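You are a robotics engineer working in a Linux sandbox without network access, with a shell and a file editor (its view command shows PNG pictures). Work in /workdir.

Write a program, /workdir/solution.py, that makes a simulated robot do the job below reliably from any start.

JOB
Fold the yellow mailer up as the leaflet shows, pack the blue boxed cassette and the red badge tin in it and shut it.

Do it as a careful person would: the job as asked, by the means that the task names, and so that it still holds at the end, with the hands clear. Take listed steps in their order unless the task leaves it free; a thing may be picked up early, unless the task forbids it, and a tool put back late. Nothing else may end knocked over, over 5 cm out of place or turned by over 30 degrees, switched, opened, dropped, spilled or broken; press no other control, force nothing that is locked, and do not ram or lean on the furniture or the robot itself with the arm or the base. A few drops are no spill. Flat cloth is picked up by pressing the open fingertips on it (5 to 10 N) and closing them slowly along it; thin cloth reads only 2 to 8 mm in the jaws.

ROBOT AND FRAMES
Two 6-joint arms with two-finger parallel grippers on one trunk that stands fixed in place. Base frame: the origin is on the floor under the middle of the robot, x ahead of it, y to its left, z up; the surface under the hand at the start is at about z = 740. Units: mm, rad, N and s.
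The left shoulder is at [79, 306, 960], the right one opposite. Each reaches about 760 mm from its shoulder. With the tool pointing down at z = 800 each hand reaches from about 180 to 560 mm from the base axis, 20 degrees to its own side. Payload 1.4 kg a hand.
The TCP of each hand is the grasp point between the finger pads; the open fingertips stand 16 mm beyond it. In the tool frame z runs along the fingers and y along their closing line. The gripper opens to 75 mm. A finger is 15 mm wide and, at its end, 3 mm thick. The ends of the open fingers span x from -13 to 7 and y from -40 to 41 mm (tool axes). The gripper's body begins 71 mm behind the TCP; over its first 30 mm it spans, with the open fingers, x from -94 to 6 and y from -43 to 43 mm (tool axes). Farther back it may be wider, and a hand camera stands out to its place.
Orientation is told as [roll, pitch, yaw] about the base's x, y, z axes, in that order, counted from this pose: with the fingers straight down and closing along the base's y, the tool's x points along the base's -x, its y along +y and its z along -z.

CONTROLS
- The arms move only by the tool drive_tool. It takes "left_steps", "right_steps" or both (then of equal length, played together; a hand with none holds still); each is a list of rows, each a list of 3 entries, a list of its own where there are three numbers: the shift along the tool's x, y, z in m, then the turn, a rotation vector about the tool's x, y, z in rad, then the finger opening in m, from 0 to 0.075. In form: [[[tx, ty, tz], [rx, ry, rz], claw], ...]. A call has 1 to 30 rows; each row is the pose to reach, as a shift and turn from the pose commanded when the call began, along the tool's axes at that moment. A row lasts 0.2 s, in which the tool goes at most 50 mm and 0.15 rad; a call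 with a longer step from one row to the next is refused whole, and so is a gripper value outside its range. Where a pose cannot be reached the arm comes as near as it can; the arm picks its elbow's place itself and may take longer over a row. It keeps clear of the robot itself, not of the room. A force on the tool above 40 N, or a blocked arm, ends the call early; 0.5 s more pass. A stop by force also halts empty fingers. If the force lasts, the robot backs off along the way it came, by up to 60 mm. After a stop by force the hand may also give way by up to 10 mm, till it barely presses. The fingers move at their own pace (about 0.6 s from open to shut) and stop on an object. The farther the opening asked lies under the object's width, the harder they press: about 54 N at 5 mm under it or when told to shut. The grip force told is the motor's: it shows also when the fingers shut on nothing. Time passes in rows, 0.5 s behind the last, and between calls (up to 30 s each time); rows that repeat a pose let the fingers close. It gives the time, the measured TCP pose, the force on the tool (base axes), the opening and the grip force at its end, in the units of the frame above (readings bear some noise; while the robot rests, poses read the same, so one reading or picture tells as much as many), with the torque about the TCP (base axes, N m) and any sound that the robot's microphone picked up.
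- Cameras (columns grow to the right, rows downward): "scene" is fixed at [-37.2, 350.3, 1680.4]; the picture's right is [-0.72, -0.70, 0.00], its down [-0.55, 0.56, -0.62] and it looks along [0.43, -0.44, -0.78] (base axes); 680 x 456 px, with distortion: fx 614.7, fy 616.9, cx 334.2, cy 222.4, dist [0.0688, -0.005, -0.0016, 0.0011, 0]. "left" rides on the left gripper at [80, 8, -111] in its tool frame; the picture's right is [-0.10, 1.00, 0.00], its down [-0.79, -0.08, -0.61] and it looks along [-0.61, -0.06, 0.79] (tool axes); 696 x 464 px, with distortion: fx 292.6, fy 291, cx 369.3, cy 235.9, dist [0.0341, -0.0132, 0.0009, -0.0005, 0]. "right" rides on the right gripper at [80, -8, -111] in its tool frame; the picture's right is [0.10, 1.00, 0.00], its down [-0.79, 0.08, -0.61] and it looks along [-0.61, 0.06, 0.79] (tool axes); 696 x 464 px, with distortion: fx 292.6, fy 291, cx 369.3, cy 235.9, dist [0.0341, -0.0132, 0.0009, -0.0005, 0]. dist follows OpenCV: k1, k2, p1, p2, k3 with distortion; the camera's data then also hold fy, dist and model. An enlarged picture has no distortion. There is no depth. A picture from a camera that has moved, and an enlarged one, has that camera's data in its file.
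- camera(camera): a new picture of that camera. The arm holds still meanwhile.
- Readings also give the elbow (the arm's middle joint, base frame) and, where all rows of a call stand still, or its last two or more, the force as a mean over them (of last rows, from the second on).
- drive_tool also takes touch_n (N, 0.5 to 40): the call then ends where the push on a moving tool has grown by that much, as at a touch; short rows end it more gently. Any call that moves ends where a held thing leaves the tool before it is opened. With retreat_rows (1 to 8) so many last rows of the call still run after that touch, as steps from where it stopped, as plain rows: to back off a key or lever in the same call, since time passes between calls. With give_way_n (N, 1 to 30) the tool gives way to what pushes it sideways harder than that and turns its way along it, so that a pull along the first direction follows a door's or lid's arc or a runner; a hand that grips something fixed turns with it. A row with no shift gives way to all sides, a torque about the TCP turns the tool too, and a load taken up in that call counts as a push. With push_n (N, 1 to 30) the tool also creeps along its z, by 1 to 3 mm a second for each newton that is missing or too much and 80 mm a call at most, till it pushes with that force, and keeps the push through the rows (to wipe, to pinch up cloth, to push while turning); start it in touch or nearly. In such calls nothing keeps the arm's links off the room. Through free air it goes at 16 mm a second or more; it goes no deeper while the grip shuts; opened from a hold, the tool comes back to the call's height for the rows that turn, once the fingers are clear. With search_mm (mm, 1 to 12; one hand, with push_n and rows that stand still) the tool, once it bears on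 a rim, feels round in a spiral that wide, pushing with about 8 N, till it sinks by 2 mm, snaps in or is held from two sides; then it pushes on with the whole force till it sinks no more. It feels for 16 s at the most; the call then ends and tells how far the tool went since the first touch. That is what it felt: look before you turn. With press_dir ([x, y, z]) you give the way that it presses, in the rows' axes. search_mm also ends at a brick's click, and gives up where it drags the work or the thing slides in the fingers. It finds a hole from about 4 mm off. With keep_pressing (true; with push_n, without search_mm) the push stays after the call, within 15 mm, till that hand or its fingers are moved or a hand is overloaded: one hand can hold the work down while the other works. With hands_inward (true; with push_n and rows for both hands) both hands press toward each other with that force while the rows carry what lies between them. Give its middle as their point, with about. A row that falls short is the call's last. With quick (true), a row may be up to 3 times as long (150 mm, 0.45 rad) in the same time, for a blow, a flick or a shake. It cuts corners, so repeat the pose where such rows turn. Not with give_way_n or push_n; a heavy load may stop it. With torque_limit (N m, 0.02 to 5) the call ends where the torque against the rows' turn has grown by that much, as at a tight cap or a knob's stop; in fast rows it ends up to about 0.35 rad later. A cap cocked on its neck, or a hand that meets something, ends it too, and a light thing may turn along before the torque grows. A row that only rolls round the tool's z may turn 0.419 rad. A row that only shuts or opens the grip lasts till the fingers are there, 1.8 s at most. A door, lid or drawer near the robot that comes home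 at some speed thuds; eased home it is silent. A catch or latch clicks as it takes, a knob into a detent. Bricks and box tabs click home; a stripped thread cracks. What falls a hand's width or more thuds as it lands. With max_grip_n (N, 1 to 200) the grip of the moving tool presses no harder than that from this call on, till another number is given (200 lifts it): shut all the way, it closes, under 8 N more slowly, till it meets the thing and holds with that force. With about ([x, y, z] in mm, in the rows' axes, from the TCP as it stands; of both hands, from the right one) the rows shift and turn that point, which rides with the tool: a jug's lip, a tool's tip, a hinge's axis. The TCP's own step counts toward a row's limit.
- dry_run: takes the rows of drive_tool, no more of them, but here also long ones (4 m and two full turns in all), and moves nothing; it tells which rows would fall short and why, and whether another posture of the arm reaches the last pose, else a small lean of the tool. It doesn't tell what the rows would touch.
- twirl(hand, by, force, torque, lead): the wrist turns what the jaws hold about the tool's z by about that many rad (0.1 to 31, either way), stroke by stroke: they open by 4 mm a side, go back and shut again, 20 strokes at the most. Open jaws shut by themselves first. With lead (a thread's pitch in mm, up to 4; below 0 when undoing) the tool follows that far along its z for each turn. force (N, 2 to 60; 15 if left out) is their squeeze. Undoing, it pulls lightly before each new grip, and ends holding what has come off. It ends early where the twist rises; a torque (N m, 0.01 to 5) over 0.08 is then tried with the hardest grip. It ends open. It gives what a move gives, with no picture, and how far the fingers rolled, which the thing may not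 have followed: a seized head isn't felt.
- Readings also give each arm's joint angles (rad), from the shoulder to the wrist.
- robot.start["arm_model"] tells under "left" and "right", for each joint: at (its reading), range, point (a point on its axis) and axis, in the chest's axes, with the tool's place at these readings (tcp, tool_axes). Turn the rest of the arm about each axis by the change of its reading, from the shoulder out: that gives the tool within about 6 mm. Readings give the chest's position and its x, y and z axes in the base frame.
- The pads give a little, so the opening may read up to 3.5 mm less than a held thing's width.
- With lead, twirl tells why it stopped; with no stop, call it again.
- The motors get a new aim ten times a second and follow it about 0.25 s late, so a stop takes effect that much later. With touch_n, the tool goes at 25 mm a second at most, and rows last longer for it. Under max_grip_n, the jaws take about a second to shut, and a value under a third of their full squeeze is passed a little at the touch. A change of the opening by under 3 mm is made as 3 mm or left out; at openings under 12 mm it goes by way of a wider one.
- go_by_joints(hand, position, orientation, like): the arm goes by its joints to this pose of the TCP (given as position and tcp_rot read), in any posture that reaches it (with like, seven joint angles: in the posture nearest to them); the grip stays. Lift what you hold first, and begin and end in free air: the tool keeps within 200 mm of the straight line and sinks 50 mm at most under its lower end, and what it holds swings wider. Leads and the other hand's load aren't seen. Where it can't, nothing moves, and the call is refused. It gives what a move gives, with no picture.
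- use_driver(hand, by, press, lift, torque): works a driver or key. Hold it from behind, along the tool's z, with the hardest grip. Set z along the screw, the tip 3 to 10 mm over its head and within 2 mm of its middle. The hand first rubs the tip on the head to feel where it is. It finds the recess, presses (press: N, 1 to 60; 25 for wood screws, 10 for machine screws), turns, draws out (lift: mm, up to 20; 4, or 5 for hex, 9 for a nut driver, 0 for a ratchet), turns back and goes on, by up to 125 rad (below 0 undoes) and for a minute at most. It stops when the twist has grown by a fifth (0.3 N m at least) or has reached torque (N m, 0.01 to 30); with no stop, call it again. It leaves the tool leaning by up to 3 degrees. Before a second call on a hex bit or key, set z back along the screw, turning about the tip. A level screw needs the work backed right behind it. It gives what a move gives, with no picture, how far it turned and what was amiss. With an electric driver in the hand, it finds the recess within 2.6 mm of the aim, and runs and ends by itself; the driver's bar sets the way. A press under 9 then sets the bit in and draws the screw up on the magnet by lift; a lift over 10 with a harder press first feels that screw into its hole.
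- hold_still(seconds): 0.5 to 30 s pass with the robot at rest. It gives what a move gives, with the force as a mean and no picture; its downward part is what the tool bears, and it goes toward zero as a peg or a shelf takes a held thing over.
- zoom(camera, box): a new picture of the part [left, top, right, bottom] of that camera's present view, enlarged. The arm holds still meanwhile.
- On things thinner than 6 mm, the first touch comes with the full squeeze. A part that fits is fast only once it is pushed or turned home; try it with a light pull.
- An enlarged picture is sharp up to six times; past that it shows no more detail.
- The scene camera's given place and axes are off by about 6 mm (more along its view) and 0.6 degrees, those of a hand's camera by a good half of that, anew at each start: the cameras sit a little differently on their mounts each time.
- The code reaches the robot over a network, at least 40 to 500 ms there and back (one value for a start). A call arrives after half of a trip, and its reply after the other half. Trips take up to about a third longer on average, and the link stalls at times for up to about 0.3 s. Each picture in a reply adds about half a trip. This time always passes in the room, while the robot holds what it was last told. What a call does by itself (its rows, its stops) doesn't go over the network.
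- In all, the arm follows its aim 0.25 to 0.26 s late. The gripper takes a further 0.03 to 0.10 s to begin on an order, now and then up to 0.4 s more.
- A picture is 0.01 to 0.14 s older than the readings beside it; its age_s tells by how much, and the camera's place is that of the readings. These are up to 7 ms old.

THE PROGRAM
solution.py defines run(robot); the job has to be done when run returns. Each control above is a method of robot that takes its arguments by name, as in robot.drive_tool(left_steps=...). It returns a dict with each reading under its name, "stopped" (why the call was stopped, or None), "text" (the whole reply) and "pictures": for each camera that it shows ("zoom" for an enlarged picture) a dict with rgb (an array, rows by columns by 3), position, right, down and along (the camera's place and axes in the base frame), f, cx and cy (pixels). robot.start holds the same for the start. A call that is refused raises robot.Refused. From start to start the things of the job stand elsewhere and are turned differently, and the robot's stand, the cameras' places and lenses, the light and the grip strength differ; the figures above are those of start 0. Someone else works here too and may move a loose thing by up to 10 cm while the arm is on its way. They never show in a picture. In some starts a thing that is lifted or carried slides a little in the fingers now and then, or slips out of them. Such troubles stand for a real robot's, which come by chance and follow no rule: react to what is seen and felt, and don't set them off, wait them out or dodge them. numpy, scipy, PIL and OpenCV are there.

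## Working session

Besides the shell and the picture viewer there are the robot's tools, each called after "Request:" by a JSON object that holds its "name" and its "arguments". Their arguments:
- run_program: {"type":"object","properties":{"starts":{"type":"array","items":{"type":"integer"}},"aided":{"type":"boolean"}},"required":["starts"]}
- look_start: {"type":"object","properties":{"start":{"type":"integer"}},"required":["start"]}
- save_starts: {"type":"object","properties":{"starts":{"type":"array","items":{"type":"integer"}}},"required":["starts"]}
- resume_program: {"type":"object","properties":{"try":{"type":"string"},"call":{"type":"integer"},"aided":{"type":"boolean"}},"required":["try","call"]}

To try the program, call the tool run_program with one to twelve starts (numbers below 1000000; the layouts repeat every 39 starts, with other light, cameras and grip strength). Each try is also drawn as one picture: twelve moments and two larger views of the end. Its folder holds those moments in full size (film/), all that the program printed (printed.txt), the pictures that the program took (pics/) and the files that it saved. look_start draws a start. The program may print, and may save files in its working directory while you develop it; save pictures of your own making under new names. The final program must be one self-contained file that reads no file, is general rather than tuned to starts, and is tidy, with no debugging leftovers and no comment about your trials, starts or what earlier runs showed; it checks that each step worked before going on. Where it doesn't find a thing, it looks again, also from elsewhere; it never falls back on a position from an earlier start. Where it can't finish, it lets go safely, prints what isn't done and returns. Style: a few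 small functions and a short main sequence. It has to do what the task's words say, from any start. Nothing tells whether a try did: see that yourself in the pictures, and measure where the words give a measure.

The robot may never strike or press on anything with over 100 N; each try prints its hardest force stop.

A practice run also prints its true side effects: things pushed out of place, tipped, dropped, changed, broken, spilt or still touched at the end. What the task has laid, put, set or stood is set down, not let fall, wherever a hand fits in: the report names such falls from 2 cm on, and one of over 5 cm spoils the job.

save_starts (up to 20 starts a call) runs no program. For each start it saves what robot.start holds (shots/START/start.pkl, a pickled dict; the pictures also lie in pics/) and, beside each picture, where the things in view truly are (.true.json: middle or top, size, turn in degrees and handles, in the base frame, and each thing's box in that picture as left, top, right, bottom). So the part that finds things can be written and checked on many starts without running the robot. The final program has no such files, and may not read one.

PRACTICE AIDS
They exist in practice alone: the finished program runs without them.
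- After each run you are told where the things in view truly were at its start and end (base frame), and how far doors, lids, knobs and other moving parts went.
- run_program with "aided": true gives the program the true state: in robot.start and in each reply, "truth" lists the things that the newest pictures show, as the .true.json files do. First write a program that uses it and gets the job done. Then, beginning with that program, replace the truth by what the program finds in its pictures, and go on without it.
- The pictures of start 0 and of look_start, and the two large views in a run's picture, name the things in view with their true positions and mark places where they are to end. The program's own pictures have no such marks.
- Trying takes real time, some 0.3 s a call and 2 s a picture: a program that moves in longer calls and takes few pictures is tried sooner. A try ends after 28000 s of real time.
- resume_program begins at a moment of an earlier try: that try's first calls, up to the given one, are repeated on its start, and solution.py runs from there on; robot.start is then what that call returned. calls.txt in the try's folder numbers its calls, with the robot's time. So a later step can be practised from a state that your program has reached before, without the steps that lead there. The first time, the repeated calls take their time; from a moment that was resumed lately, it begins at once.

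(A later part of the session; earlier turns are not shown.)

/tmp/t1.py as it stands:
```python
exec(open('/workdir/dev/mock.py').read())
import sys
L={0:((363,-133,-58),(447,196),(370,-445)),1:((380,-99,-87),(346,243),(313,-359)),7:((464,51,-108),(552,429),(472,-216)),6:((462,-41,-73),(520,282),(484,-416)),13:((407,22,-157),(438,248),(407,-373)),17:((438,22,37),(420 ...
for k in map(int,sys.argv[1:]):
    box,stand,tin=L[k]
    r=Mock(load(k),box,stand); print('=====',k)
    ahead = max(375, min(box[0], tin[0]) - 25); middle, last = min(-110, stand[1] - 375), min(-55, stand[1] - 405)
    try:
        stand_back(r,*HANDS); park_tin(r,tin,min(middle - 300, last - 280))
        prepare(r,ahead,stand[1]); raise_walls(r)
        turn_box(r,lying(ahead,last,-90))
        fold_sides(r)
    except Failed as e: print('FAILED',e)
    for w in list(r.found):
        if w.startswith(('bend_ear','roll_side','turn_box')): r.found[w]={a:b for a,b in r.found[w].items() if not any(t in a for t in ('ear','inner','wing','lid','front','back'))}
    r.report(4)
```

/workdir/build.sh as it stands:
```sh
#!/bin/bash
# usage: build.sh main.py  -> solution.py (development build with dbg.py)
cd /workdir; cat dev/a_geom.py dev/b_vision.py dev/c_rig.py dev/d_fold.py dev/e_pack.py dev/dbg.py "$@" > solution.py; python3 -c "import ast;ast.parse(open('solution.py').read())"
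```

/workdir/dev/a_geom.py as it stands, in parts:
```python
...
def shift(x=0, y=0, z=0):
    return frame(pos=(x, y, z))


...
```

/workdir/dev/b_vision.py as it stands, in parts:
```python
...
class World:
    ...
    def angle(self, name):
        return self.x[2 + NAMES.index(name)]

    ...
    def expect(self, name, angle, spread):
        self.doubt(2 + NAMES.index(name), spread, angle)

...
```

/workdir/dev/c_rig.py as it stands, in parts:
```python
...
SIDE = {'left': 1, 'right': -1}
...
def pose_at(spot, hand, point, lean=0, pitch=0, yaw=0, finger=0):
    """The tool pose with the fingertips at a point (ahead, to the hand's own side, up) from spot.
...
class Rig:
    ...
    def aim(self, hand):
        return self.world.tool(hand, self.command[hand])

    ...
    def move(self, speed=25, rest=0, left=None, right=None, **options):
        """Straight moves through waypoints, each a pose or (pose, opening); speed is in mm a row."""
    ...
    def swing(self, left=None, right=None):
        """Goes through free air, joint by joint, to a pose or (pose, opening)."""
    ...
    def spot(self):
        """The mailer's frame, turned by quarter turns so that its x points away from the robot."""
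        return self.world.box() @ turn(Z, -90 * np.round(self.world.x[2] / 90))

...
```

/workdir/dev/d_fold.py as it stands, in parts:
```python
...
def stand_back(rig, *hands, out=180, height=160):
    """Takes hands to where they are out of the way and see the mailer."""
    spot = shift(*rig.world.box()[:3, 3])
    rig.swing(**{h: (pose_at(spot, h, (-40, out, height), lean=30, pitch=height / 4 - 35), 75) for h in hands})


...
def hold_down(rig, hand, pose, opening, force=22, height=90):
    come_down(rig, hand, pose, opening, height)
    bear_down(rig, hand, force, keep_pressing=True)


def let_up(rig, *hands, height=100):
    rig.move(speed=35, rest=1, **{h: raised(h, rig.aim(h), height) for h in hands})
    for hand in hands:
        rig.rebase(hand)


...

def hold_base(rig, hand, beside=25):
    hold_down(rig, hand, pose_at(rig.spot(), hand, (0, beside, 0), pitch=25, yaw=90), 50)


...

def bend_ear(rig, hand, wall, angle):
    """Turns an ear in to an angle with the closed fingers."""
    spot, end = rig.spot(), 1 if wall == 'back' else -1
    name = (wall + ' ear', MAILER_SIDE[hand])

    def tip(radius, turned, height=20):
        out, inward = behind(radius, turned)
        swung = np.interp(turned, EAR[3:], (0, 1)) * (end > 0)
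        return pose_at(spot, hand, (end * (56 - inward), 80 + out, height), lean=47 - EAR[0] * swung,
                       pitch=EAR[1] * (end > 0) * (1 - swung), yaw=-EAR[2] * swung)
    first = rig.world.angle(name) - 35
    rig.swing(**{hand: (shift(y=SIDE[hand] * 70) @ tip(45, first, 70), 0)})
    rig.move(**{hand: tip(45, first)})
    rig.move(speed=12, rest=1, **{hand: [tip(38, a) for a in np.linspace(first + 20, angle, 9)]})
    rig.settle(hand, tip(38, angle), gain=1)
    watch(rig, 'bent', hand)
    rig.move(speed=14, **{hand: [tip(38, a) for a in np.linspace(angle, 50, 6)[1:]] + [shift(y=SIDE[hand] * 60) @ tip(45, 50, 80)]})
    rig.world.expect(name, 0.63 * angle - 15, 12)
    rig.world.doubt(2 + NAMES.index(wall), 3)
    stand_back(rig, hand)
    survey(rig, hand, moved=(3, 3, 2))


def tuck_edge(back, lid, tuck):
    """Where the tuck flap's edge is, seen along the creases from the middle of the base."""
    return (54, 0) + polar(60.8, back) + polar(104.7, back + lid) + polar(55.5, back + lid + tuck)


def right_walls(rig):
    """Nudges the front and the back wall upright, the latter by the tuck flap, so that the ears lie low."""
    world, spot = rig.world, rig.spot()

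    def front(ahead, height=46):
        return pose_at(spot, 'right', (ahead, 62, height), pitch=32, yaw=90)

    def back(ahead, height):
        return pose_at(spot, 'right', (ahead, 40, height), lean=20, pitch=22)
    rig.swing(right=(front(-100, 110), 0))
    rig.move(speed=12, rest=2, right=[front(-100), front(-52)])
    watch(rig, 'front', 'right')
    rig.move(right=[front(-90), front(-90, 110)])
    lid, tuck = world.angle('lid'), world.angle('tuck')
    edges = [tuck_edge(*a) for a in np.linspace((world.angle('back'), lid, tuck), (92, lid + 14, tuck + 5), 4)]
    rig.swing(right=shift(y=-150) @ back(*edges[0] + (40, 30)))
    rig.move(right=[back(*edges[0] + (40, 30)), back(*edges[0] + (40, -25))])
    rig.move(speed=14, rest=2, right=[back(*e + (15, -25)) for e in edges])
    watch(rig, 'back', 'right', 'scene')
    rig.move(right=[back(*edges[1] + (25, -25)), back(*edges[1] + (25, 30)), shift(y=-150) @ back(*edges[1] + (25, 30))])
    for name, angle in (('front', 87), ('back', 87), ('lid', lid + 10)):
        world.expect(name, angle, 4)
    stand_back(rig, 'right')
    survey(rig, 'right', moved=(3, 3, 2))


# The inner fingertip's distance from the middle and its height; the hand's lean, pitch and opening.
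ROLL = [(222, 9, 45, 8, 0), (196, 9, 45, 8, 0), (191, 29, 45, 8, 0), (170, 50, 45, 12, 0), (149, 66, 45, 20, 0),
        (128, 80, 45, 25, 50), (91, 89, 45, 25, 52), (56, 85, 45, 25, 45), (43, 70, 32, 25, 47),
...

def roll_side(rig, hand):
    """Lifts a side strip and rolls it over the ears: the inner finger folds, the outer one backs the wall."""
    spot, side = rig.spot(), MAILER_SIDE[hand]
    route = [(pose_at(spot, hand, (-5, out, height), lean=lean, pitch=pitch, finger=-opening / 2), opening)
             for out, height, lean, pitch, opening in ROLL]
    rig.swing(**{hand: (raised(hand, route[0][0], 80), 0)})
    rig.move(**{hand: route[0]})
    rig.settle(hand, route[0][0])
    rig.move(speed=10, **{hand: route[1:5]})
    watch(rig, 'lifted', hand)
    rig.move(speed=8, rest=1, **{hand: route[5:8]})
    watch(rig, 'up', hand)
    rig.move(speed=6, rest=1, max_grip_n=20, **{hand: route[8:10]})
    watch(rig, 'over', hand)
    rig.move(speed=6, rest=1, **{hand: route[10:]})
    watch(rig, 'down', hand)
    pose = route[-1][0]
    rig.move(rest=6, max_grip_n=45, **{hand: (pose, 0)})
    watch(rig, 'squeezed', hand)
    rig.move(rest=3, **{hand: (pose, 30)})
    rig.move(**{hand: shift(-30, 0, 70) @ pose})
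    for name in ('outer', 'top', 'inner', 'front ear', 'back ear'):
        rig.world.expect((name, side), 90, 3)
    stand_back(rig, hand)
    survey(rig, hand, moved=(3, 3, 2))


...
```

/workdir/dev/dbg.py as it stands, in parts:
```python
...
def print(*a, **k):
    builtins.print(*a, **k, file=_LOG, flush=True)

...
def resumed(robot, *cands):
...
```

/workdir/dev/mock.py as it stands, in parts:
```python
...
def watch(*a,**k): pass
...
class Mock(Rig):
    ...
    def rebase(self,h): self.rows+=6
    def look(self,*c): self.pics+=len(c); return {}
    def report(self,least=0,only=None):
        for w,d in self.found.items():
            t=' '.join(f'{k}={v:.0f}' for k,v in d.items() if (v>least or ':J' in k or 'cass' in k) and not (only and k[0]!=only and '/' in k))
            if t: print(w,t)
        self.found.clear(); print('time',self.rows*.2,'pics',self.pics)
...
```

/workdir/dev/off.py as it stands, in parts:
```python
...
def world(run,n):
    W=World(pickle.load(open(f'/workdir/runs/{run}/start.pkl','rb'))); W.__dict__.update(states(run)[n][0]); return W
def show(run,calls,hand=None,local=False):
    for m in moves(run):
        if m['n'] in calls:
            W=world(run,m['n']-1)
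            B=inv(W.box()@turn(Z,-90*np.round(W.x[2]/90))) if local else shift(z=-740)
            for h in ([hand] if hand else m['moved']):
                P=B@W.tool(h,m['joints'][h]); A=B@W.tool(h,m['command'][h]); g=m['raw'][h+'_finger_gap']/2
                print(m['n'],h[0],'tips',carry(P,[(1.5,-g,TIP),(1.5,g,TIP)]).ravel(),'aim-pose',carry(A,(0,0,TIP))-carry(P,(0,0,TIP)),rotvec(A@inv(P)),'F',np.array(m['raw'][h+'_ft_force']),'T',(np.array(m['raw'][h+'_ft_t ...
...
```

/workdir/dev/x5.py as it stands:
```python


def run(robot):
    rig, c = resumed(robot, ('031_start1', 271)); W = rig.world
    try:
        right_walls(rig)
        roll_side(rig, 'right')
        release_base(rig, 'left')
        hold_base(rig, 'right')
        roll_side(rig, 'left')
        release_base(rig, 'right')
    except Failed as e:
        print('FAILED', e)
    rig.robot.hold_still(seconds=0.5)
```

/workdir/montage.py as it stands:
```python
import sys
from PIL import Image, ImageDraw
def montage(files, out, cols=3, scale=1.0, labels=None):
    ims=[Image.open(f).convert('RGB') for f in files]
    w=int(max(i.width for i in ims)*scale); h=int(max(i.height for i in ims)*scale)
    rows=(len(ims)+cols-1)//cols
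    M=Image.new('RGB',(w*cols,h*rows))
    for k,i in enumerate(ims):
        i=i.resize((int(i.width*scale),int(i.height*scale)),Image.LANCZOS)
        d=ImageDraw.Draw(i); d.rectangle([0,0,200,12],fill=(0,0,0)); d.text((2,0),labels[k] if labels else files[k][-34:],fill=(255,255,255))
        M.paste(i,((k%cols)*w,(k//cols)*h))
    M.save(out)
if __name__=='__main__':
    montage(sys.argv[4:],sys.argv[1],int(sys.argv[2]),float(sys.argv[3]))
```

Request:
{"name": "resume_program", "arguments": {"try": "031_start1", "call": 271, "aided": true}}

```text
start 1: the program ran to its end; ended at 508 s after 5 calls; force stops 0; side effects: tape mailer is still touched; picture: runs/032_start1/film.png
truly, at the start (base frame, mm): yellow mailer middle [380.0, -99.0, 741.0], turned -87.0 degrees; blue boxed cassette middle [346.0, 243.0, 783.0], turned -89.0 degrees; yellow mailer inside top [384.0, -98.0, 743.0], turned -87.0 degrees; red badge tin middle [313.0, -359.0, 749.0], turned 164.0 degrees; yellow mailer left front ear middle [290.0, 0.0, 741.0], turned to -0.0 degrees (shut 90.0, open 0.0); yellow mailer left wall top middle [371.0, 49.0, 741.0], turned to 0.0 degrees (shut 90.0, open 0.0); yellow mailer left inner wall middle [369.0, 82.0, 741.0], turned to 0.0 degrees (shut 90.0, open 0.0); yellow mailer left outer wall middle [373.0, 15.0, 741.0], turned to -0.0 degrees (shut 90.0, open 0.0); yellow mailer right front ear middle [303.0, -207.0, 741.0], turned to -0.0 degrees (shut 90.0, open 0.0); yellow mailer right outer wall middle [387.0, -213.0, 741.0], turned to -0.0 degrees (shut 90.0, open 0.0); yellow mailer right wall top middle [389.0, -246.0, 741.0], turned to 0.0 degrees (shut 90.0, open 0.0); yellow mailer front wall middle [296.0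, -104.0, 741.0], turned to 0.0 degrees (shut 90.0, open 0.0); yellow mailer right inner wall middle [391.0, -280.0, 741.0], turned to 0.0 degrees (shut 90.0, open 0.0); yellow mailer left back ear middle [456.0, 10.0, 741.0], turned to 0.0 degrees (shut 90.0, open 0.0); yellow mailer right back ear middle [469.0, -197.0, 741.0], turned to 0.0 degrees (shut 90.0, open 0.0); cassette stand middle [346.0, 243.0, 750.0], turned -89.0 degrees
truly, at the end (base frame, mm): yellow mailer middle [387.0, -174.0, 741.0], turned -91.0 degrees; blue boxed cassette middle [346.0, 243.0, 783.0], turned -89.0 degrees; yellow mailer inside top [391.0, -174.0, 743.0], turned -91.0 degrees; red badge tin middle [313.0, -442.0, 749.0], turned 163.0 degrees; yellow mailer back wall middle [450.0, -175.0, 771.0], turned to 72.9 degrees (shut 90.0, open 0.0); yellow mailer left back ear middle [429.0, -93.0, 776.0], turned to 86.2 degrees (shut 90.0, open 0.0); yellow mailer front wall middle [332.0, -173.0, 772.0], turned to 88.1 degrees (shut 90.0, open 0.0); yellow mailer left front ear middle [354.0, -80.0, 771.0], turned to 57.3 degrees (shut 90.0, open 0.0); yellow mailer left outer wall middle [389.0, -60.0, 742.0], turned to 0.4 degrees (shut 90.0, open 0.0); yellow mailer right front ear middle [353.0, -261.0, 771.0], turned to 71.0 degrees (shut 90.0, open 0.0); yellow mailer right back ear middle [426.0, -256.0, 776.0], turned to 85.3 degrees (shut 90.0, open 0.0); yellow mailer left wall top middle [390.0, -26.0, 742.0], turned to -0.5 degrees (shut 90.0, open 0.0); yellow mailer lid middle [495.0, -176.0, 838.0], turned to -25.4 degrees (shut 90.0, open 0.0); yellow mailer right outer wall middle [385.0, -288.0, 741.0], turned to -0.0 degrees (shut 90.0, open 0.0); yellow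 mailer left lid wing middle [497.0, -81.0, 839.0], turned to 0.1 degrees (shut 90.0, open 0.0); yellow mailer left inner wall middle [391.0, 5.0, 754.0], turned to 23.5 degrees (shut 90.0, open 0.0)
truly, parts that move: yellow mailer left front ear turns from 90 (shut) to 0 (open) degrees: -0 at the start, -27.9 to 140.8 on the way, 57.3 at the end; yellow mailer left wall top turns from 90 (shut) to 0 (open) degrees: 0 at the start, -0.5 to 0 on the way, -0.5 at the end; yellow mailer left inner wall turns from 90 (shut) to 0 (open) degrees: 0 at the start, 0 to 23.6 on the way, 23.5 at the end; yellow mailer left outer wall turns from 90 (shut) to 0 (open) degrees: -0 at the start, -0 to 0.6 on the way, 0.4 at the end; yellow mailer right front ear turns from 90 (shut) to 0 (open) degrees: -0 at the start, -27.9 to 156.1 on the way, 71 at the end; yellow mailer right outer wall turns from 90 (shut) to 0 (open) degrees: -0 at the start, -0 to 0.5 on the way, -0 at the end; yellow mailer right wall top turns from 90 (shut) to 0 (open) degrees: 0 at the start, 0 to 0 on the way, 0 at the end; yellow mailer front wall turns from 90 (shut) to 0 (open) degrees: 0 at the start, 0 to 146.8 on the way, 88.1 at the end
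```

```bash
cd /workdir; r=$(ls runs | tail -1); ls -l --time-style=full-iso runs/$r/start.pkl | awk '{print $7,$9}'; cat runs/$r/log.txt | sed -e 's/ tilt 0//' | cut -c1-300
```

```text
00:30:13.264985288 runs/032_start1/start.pkl
resumed ('031_start1', 271) 1.0235563268947416
   [272] drive_tool: None | right hand out of reach, approached as far as the arm can: row 11 (row 11: the arm would meet the other arm; short by 4.0 mm and 0.035 rad)
[274] front r tips [-65. -65.  46. -65. -65.  46.] aim-pose [13.  3.  0.] F [-10.  -1.   3.] gap 0.0 front=93 back=73 lid=-25 front earR=71 back earR=85 front earL=57 back earL=86 innerL=24 [([387.0, -174.0, 741.0], -91.0, 0)]
FAILED the right hand cannot reach [ 578. -368.  977.]
```

```bash
cd /workdir; cat > /tmp/p.py <<'EOF'
s = open('dev/d_fold.py').read()
a = s.index('    def back(ahead, height):'); b = s.index("    for name, angle in (('front', 87)")
s = s[:a] + '''    def back(edge, behind, beside=40):
        return pose_at(spot, 'right', (edge[0] + behind, beside, edge[1] - 25), lean=15, pitch=36)
    rig.swing(right=(shift(y=-40) @ front(-100, 90), 0))
    rig.move(speed=12, rest=2, right=[front(-100), front(-54)])
    rig.move(right=[front(-90), shift(y=-60) @ front(-90, 90)])
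    lid, tuck = world.angle('lid'), world.angle('tuck')
    edges = [tuck_edge(*a) for a in np.linspace((world.angle('back'), lid, tuck), (92, lid + 14, tuck + 5), 4)]
    rig.swing(right=back(edges[0], 45, 190))
    rig.move(right=back(edges[0], 45))
    rig.move(speed=14, rest=2, right=[back(e, 22) for e in edges])
    watch(rig, 'back', 'right', 'left')
    rig.move(right=[back(edges[1], 45), back(edges[1], 45, 190)])
''' + s[b:]
open('dev/d_fold.py', 'w').write(s)
s = open('dev/mock.py').read()
s = s.replace("    def look(self,*c): self.pics+=len(c); return {}", """    def look(self,*c):
        self.pics+=len(c); W=self.world
        if W.angle('front ear' and ('front ear',-1))>50 and W.angle(('outer',1))<5 and not hasattr(self,'sag'):
            self.sag=1; W.expect('back',73,1); W.expect('lid',-25,1); W.expect('front',76,1)
        return {}""")
open('dev/mock.py', 'w').write(s)
EOF
python3 /tmp/p.py; ./build.sh dev/x_common.py dev/x5.py;  python3 /tmp/t1.py 1 6 2>&1 | grep -v '^turn' | cut -c1-200
```

```text
===== 1
right_walls:324<fold_sides:398 r:finger/tuck=4
time 469.3 pics 26
===== 6
stand_back:21 r:J5=-6
come_down:39<pinch_up:178 r:J5=-5
pinch_up:180<lift_flap:193 r:J5=-5
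right_walls:324<fold_sides:398 r:finger/tuck=4
roll_side:345<fold_sides:402 l:body/cassette=-9
time 469.3 pics 27
```

Request:
{"name": "resume_program", "arguments": {"try": "031_start1", "call": 271, "aided": true}}

```text
start 1: the program ran to its end; ended at 538 s after 21 calls; force stops 1, the hardest at 51 N; side effects: tape mailer is still touched; tape mailer right inner is still touched; picture: runs/033_start1/film.png
truly, at the start (base frame, mm): yellow mailer middle [380.0, -99.0, 741.0], turned -87.0 degrees; blue boxed cassette middle [346.0, 243.0, 783.0], turned -89.0 degrees; yellow mailer inside top [384.0, -98.0, 743.0], turned -87.0 degrees; red badge tin middle [313.0, -359.0, 749.0], turned 164.0 degrees; yellow mailer left front ear middle [290.0, 0.0, 741.0], turned to -0.0 degrees (shut 90.0, open 0.0); yellow mailer left wall top middle [371.0, 49.0, 741.0], turned to 0.0 degrees (shut 90.0, open 0.0); yellow mailer left inner wall middle [369.0, 82.0, 741.0], turned to 0.0 degrees (shut 90.0, open 0.0); yellow mailer left outer wall middle [373.0, 15.0, 741.0], turned to -0.0 degrees (shut 90.0, open 0.0); yellow mailer right front ear middle [303.0, -207.0, 741.0], turned to -0.0 degrees (shut 90.0, open 0.0); yellow mailer right outer wall middle [387.0, -213.0, 741.0], turned to -0.0 degrees (shut 90.0, open 0.0); yellow mailer right wall top middle [389.0, -246.0, 741.0], turned to 0.0 degrees (shut 90.0, open 0.0); yellow mailer front wall middle [296.0, -104.0, 741.0], turned to 0.0 degrees (shut 90.0, open 0.0); yellow mailer right inner wall middle [391.0, -280.0, 741.0], turned to 0.0 degrees (shut 90.0, open 0.0); yellow mailer left back ear middle [456.0, 10.0, 741.0], turned to 0.0 degrees (shut 90.0, open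 0.0); yellow mailer right back ear middle [469.0, -197.0, 741.0], turned to 0.0 degrees (shut 90.0, open 0.0); cassette stand middle [346.0, 243.0, 750.0], turned -89.0 degrees
truly, at the end (base frame, mm): yellow mailer middle [391.0, -173.0, 741.0], turned -92.0 degrees; blue boxed cassette middle [346.0, 243.0, 783.0], turned -89.0 degrees; yellow mailer inside top [395.0, -173.0, 743.0], turned -92.0 degrees; red badge tin middle [313.0, -442.0, 749.0], turned 163.0 degrees; yellow mailer right wall top middle [389.0, -250.0, 806.0], turned to 12.2 degrees (shut 90.0, open 0.0); yellow mailer right inner wall middle [390.0, -227.0, 830.0], turned to 28.2 degrees (shut 90.0, open 0.0); yellow mailer right outer wall middle [389.0, -254.0, 772.0], turned to 95.5 degrees (shut 90.0, open 0.0); yellow mailer back wall middle [451.0, -175.0, 771.0], turned to 77.9 degrees (shut 90.0, open 0.0); yellow mailer left back ear middle [430.0, -93.0, 775.0], turned to 86.2 degrees (shut 90.0, open 0.0); yellow mailer right front ear middle [349.0, -239.0, 774.0], turned to 122.4 degrees (shut 90.0, open 0.0); yellow mailer right back ear middle [430.0, -241.0, 774.0], turned to 123.1 degrees (shut 90.0, open 0.0); yellow mailer front wall middle [331.0, -172.0, 771.0], turned to 77.9 degrees (shut 90.0, open 0.0); yellow mailer left front ear middle [353.0, -80.0, 774.0], turned to 57.3 degrees (shut 90.0, open 0.0); yellow mailer left outer wall middle [394.0, -59.0, 742.0], turned to 0.3 degrees (shut 90.0, open 0.0); yellow mailer right lid wing middle [487.0, -270.0, 843.0], turned to 1.2 degrees (shut 90.0, open 0.0); yellow mailer left wall top middle [395.0, -26.0, 742.0], turned to -0.5 degrees (shut 90.0, open 0.0)
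truly, parts that move: yellow mailer left front ear turns from 90 (shut) to 0 (open) degrees: -0 at the start, -0 to 57.3 on the way, 57.3 at the end; yellow mailer left wall top turns from 90 (shut) to 0 (open) degrees: 0 at the start, -0.5 to 0 on the way, -0.5 at the end; yellow mailer left inner wall turns from 90 (shut) to 0 (open) degrees: 0 at the start, 0 to 23.5 on the way, 23.5 at the end; yellow mailer left outer wall turns from 90 (shut) to 0 (open) degrees: -0 at the start, -0 to 0.5 on the way, 0.3 at the end; yellow mailer right front ear turns from 90 (shut) to 0 (open) degrees: -0 at the start, -0 to 128.8 on the way, 122.4 at the end; yellow mailer right outer wall turns from 90 (shut) to 0 (open) degrees: -0 at the start, -0 to 95.6 on the way, 95.5 at the end; yellow mailer right wall top turns from 90 (shut) to 0 (open) degrees: 0 at the start, 0 to 12.2 on the way, 12.2 at the end; yellow mailer front wall turns from 90 (shut) to 0 (open) degrees: 0 at the start, 0 to 92.7 on the way, 77.9 at the end
```

```bash
cd /workdir; r=$(ls runs | tail -1); cat runs/$r/log.txt | sed -e 's/ tilt 0//' | cut -c1-300
```

```text
resumed ('031_start1', 271) 1.0235563268947416
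   [277] drive_tool: None | the left forearm leant on something, up to 8 N
[278] back r tips [ 94. -39. 207.  94. -39. 207.] aim-pose [-25.  -1. -15.] F [13. -1.  0.] gap 0.0 front=88 back=86 lid=-18 tuck=31 front earR=71 back earR=85 front earL=57 back earL=86 [([387.0, -175.0, 741.0], -92.0, 0)]
   [279] drive_tool: None | the left forearm leant on something, up to 6 N
[281] fit1 r found [232 307] box [ 384.5 -170.9  -91.6] err [-2.5  4.1  0.4] front 88/88 back 81/82 lid -23/-26 front earR 70/71 back earR 85/85 front earL 57/57 back earL 87/86 innerL 24/24
[288] lifted r tips [  -5. -154.   62.   -5. -154.   62.] aim-pose [0. 5. 4.] F [ 2. -5. -2.] gap 0.0 front=87 back=82 lid=-26 front earR=71 back earR=85 outerR=18 topR=12 innerR=52 front earL=57 back earL=86 [([387.0, -176.0, 741.0], -92.0, 0)]
[290] up r tips [ -3. -93.  54.  -4. -61.  85.] aim-pose [-1.  5. -1.] F [ -4. -18.   8.] gap 43.8 front=80 back=82 front earR=109 back earR=115 outerR=93 topR=10 innerR=34 front earL=57 back earL=86 [([388.0, -176.0, 741.0], -92.0, 0)]
   [291] drive_tool: stopped in row 5 (right hand): the force on the tool passed its limit at 51 N (the readings are from after the stop); the commanded pose is now the measured one | 
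FAILED stopped in row 5 (right hand): the force on the tool passed its limit at 51 N (the readings are from after the stop); the commanded pose is now the measured one
```

```bash
cd /workdir; r=$(ls runs | tail -1); ls runs/$r/pics runs/$r/film| tr '\n' ' '; cd runs/$r/pics; python3 /workdir/montage.py /tmp/m.png 2 1 $(ls *.png | tail -2); python3 - <<'EOF'
exec(open('/workdir/dev/off.py').read())
import inspect
print(inspect.getsource(show) if 0 else '')
show('033_start1',range(284,292),'right',True)
EOF
```

```text
runs/033_start1/film: 00_495s.png 01_495s.png 02_495s.png 03_522s.png 04_522s.png 05_522s.png 06_522s.png 07_522s.png 08_522s.png 09_538s.png 10_538s.png 11_538s.png  runs/033_start1/pics: 325_left.json 325_left.png 328_right.json 328_right.png 336_right.json 336_right.png 338_right.json 338_right.png 
284 r tips [  -0.3 -221.8   11.9   -0.3 -221.8   11.9] aim-pose [-8.5 -1.  -5.6] [ 0.   1.  -0.8] F [-4.   4.2  3.4] T [13.  0. -8.] 
285 r tips [  -2.3 -221.7   10.8   -2.3 -221.7   10.8] aim-pose [-8.8 -1.2 -5.9] [ 0.   0.8 -0.7] F [1.6 0.6 1.9] T [12.  4. -6.] 
286 r tips [  -3.4 -222.4    9.8   -3.4 -222.4    9.8] aim-pose [-9.  -0.6 -5.8] [-0.   0.8 -0.6] F [1.8 0.4 3. ] T [ 9.  5. -7.] 
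287 r tips [  -5.  -154.1   61.9   -5.  -154.1   61.9] aim-pose [0.  5.1 4.1] [ 2.4 -0.1 -2. ] F [ 2.1 -4.8 -2.4] T [-16.  10.   4.] 
289 r tips [ -3.4 -92.5  54.5  -4.4 -61.1  84.9] aim-pose [-1.1  4.9 -0.6] [ 0.9  0.5 -1.3] F [ -4.  -17.5   7.9] T [43. -3. 29.] 
```

View /tmp/m.png

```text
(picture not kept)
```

```bash
cd /workdir; cat > /tmp/p.py <<'EOF'
s = open('dev/d_fold.py').read()
a = s.index('def hold_base('); b = s.index('def bend_ear')
s = s[:a] + '''def hold_base(rig, hand):
    hold_down(rig, hand, pose_at(rig.spot(), hand, (-20, 8, 0), lean=25, pitch=15), 0, 18, 100)


def release_base(rig, hand):
    let_up(rig, hand, height=100)
    rig.move(speed=40, **{hand: shift(y=130 * SIDE[hand]) @ rig.aim(hand)})
    stand_back(rig, hand)


''' + s[b:]
a = s.index('ROLL = ['); b = s.index('def roll_side')
s = s[:a] + '''ROLL = [(222, 9, 45, 8, 0), (196, 9, 45, 8, 0), (191, 29, 45, 8, 0), (173, 52, 45, 12, 0), (153, 70, 45, 20, 0),
        (129, 86, 45, 25, 52), (93, 95, 45, 25, 52), (59, 89, 45, 25, 48), (45, 71, 32, 25, 48),
        (48, 47, 22, 25, 41), (60, 33, 12, 25, 26), (69, 29, 5, 25, 16), (74, 28, 0, 25, 10)]


''' + s[b:]
open('dev/d_fold.py', 'w').write(s)
EOF
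python3 /tmp/p.py
cat > dev/x5.py <<'EOF'


def run(robot):
    rig, c = resumed(robot, ('031_start1', 271)); W = rig.world
    try:
        let_up(rig, 'left', height=110); stand_back(rig, 'left')
        hold_base(rig, 'left')
        right_walls(rig)
        roll_side(rig, 'right')
        release_base(rig, 'left')
        hold_base(rig, 'right')
        roll_side(rig, 'left')
        release_base(rig, 'right')
    except Failed as e:
        print('FAILED', e)
    rig.robot.hold_still(seconds=0.5)
EOF
./build.sh dev/x_common.py dev/x5.py;  python3 /tmp/t1.py 1 6 0 2>&1 | grep -v '^turn' | cut -c1-200
```

```text
===== 1
right_walls:324<fold_sides:398 r:finger/tuck=4
time 457.90000000000003 pics 26
===== 6
stand_back:21 r:J5=-6
come_down:39<pinch_up:178 r:J5=-5
pinch_up:180<lift_flap:193 r:J5=-5
right_walls:324<fold_sides:398 r:finger/tuck=4
roll_side:345<fold_sides:402 l:body/cassette=-9
time 457.90000000000003 pics 27
===== 0
begin_at:221<bend_wall:228 r:J5=-5
begin_at:222<bend_wall:228 r:J5=-7
right_walls:317<fold_sides:398 r:J7=-7
right_walls:319<fold_sides:398 r:J7=-3
right_walls:324<fold_sides:398 r:finger/tuck=4
roll_side:345<fold_sides:402 l:body/cassette=-8
time 472.90000000000003 pics 27
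```

```bash
cd /workdir; ls; wc -l dev/*.py
```

```text
build.sh
dev
montage.py
pics
runs
shots
solution.py
start0
  208 dev/a_geom.py
  292 dev/b_vision.py
   20 dev/base0.py
  154 dev/c_rig.py
  403 dev/d_fold.py
  187 dev/dbg.py
   16 dev/e_pack.py
   64 dev/flat.py
   28 dev/kin.py
   74 dev/mock.py
   38 dev/off.py
    7 dev/rect.py
   39 dev/x1.py
   48 dev/x2.py
   18 dev/x3.py
   18 dev/x4.py
   16 dev/x5.py
   28 dev/x_common.py
 1658 total
```

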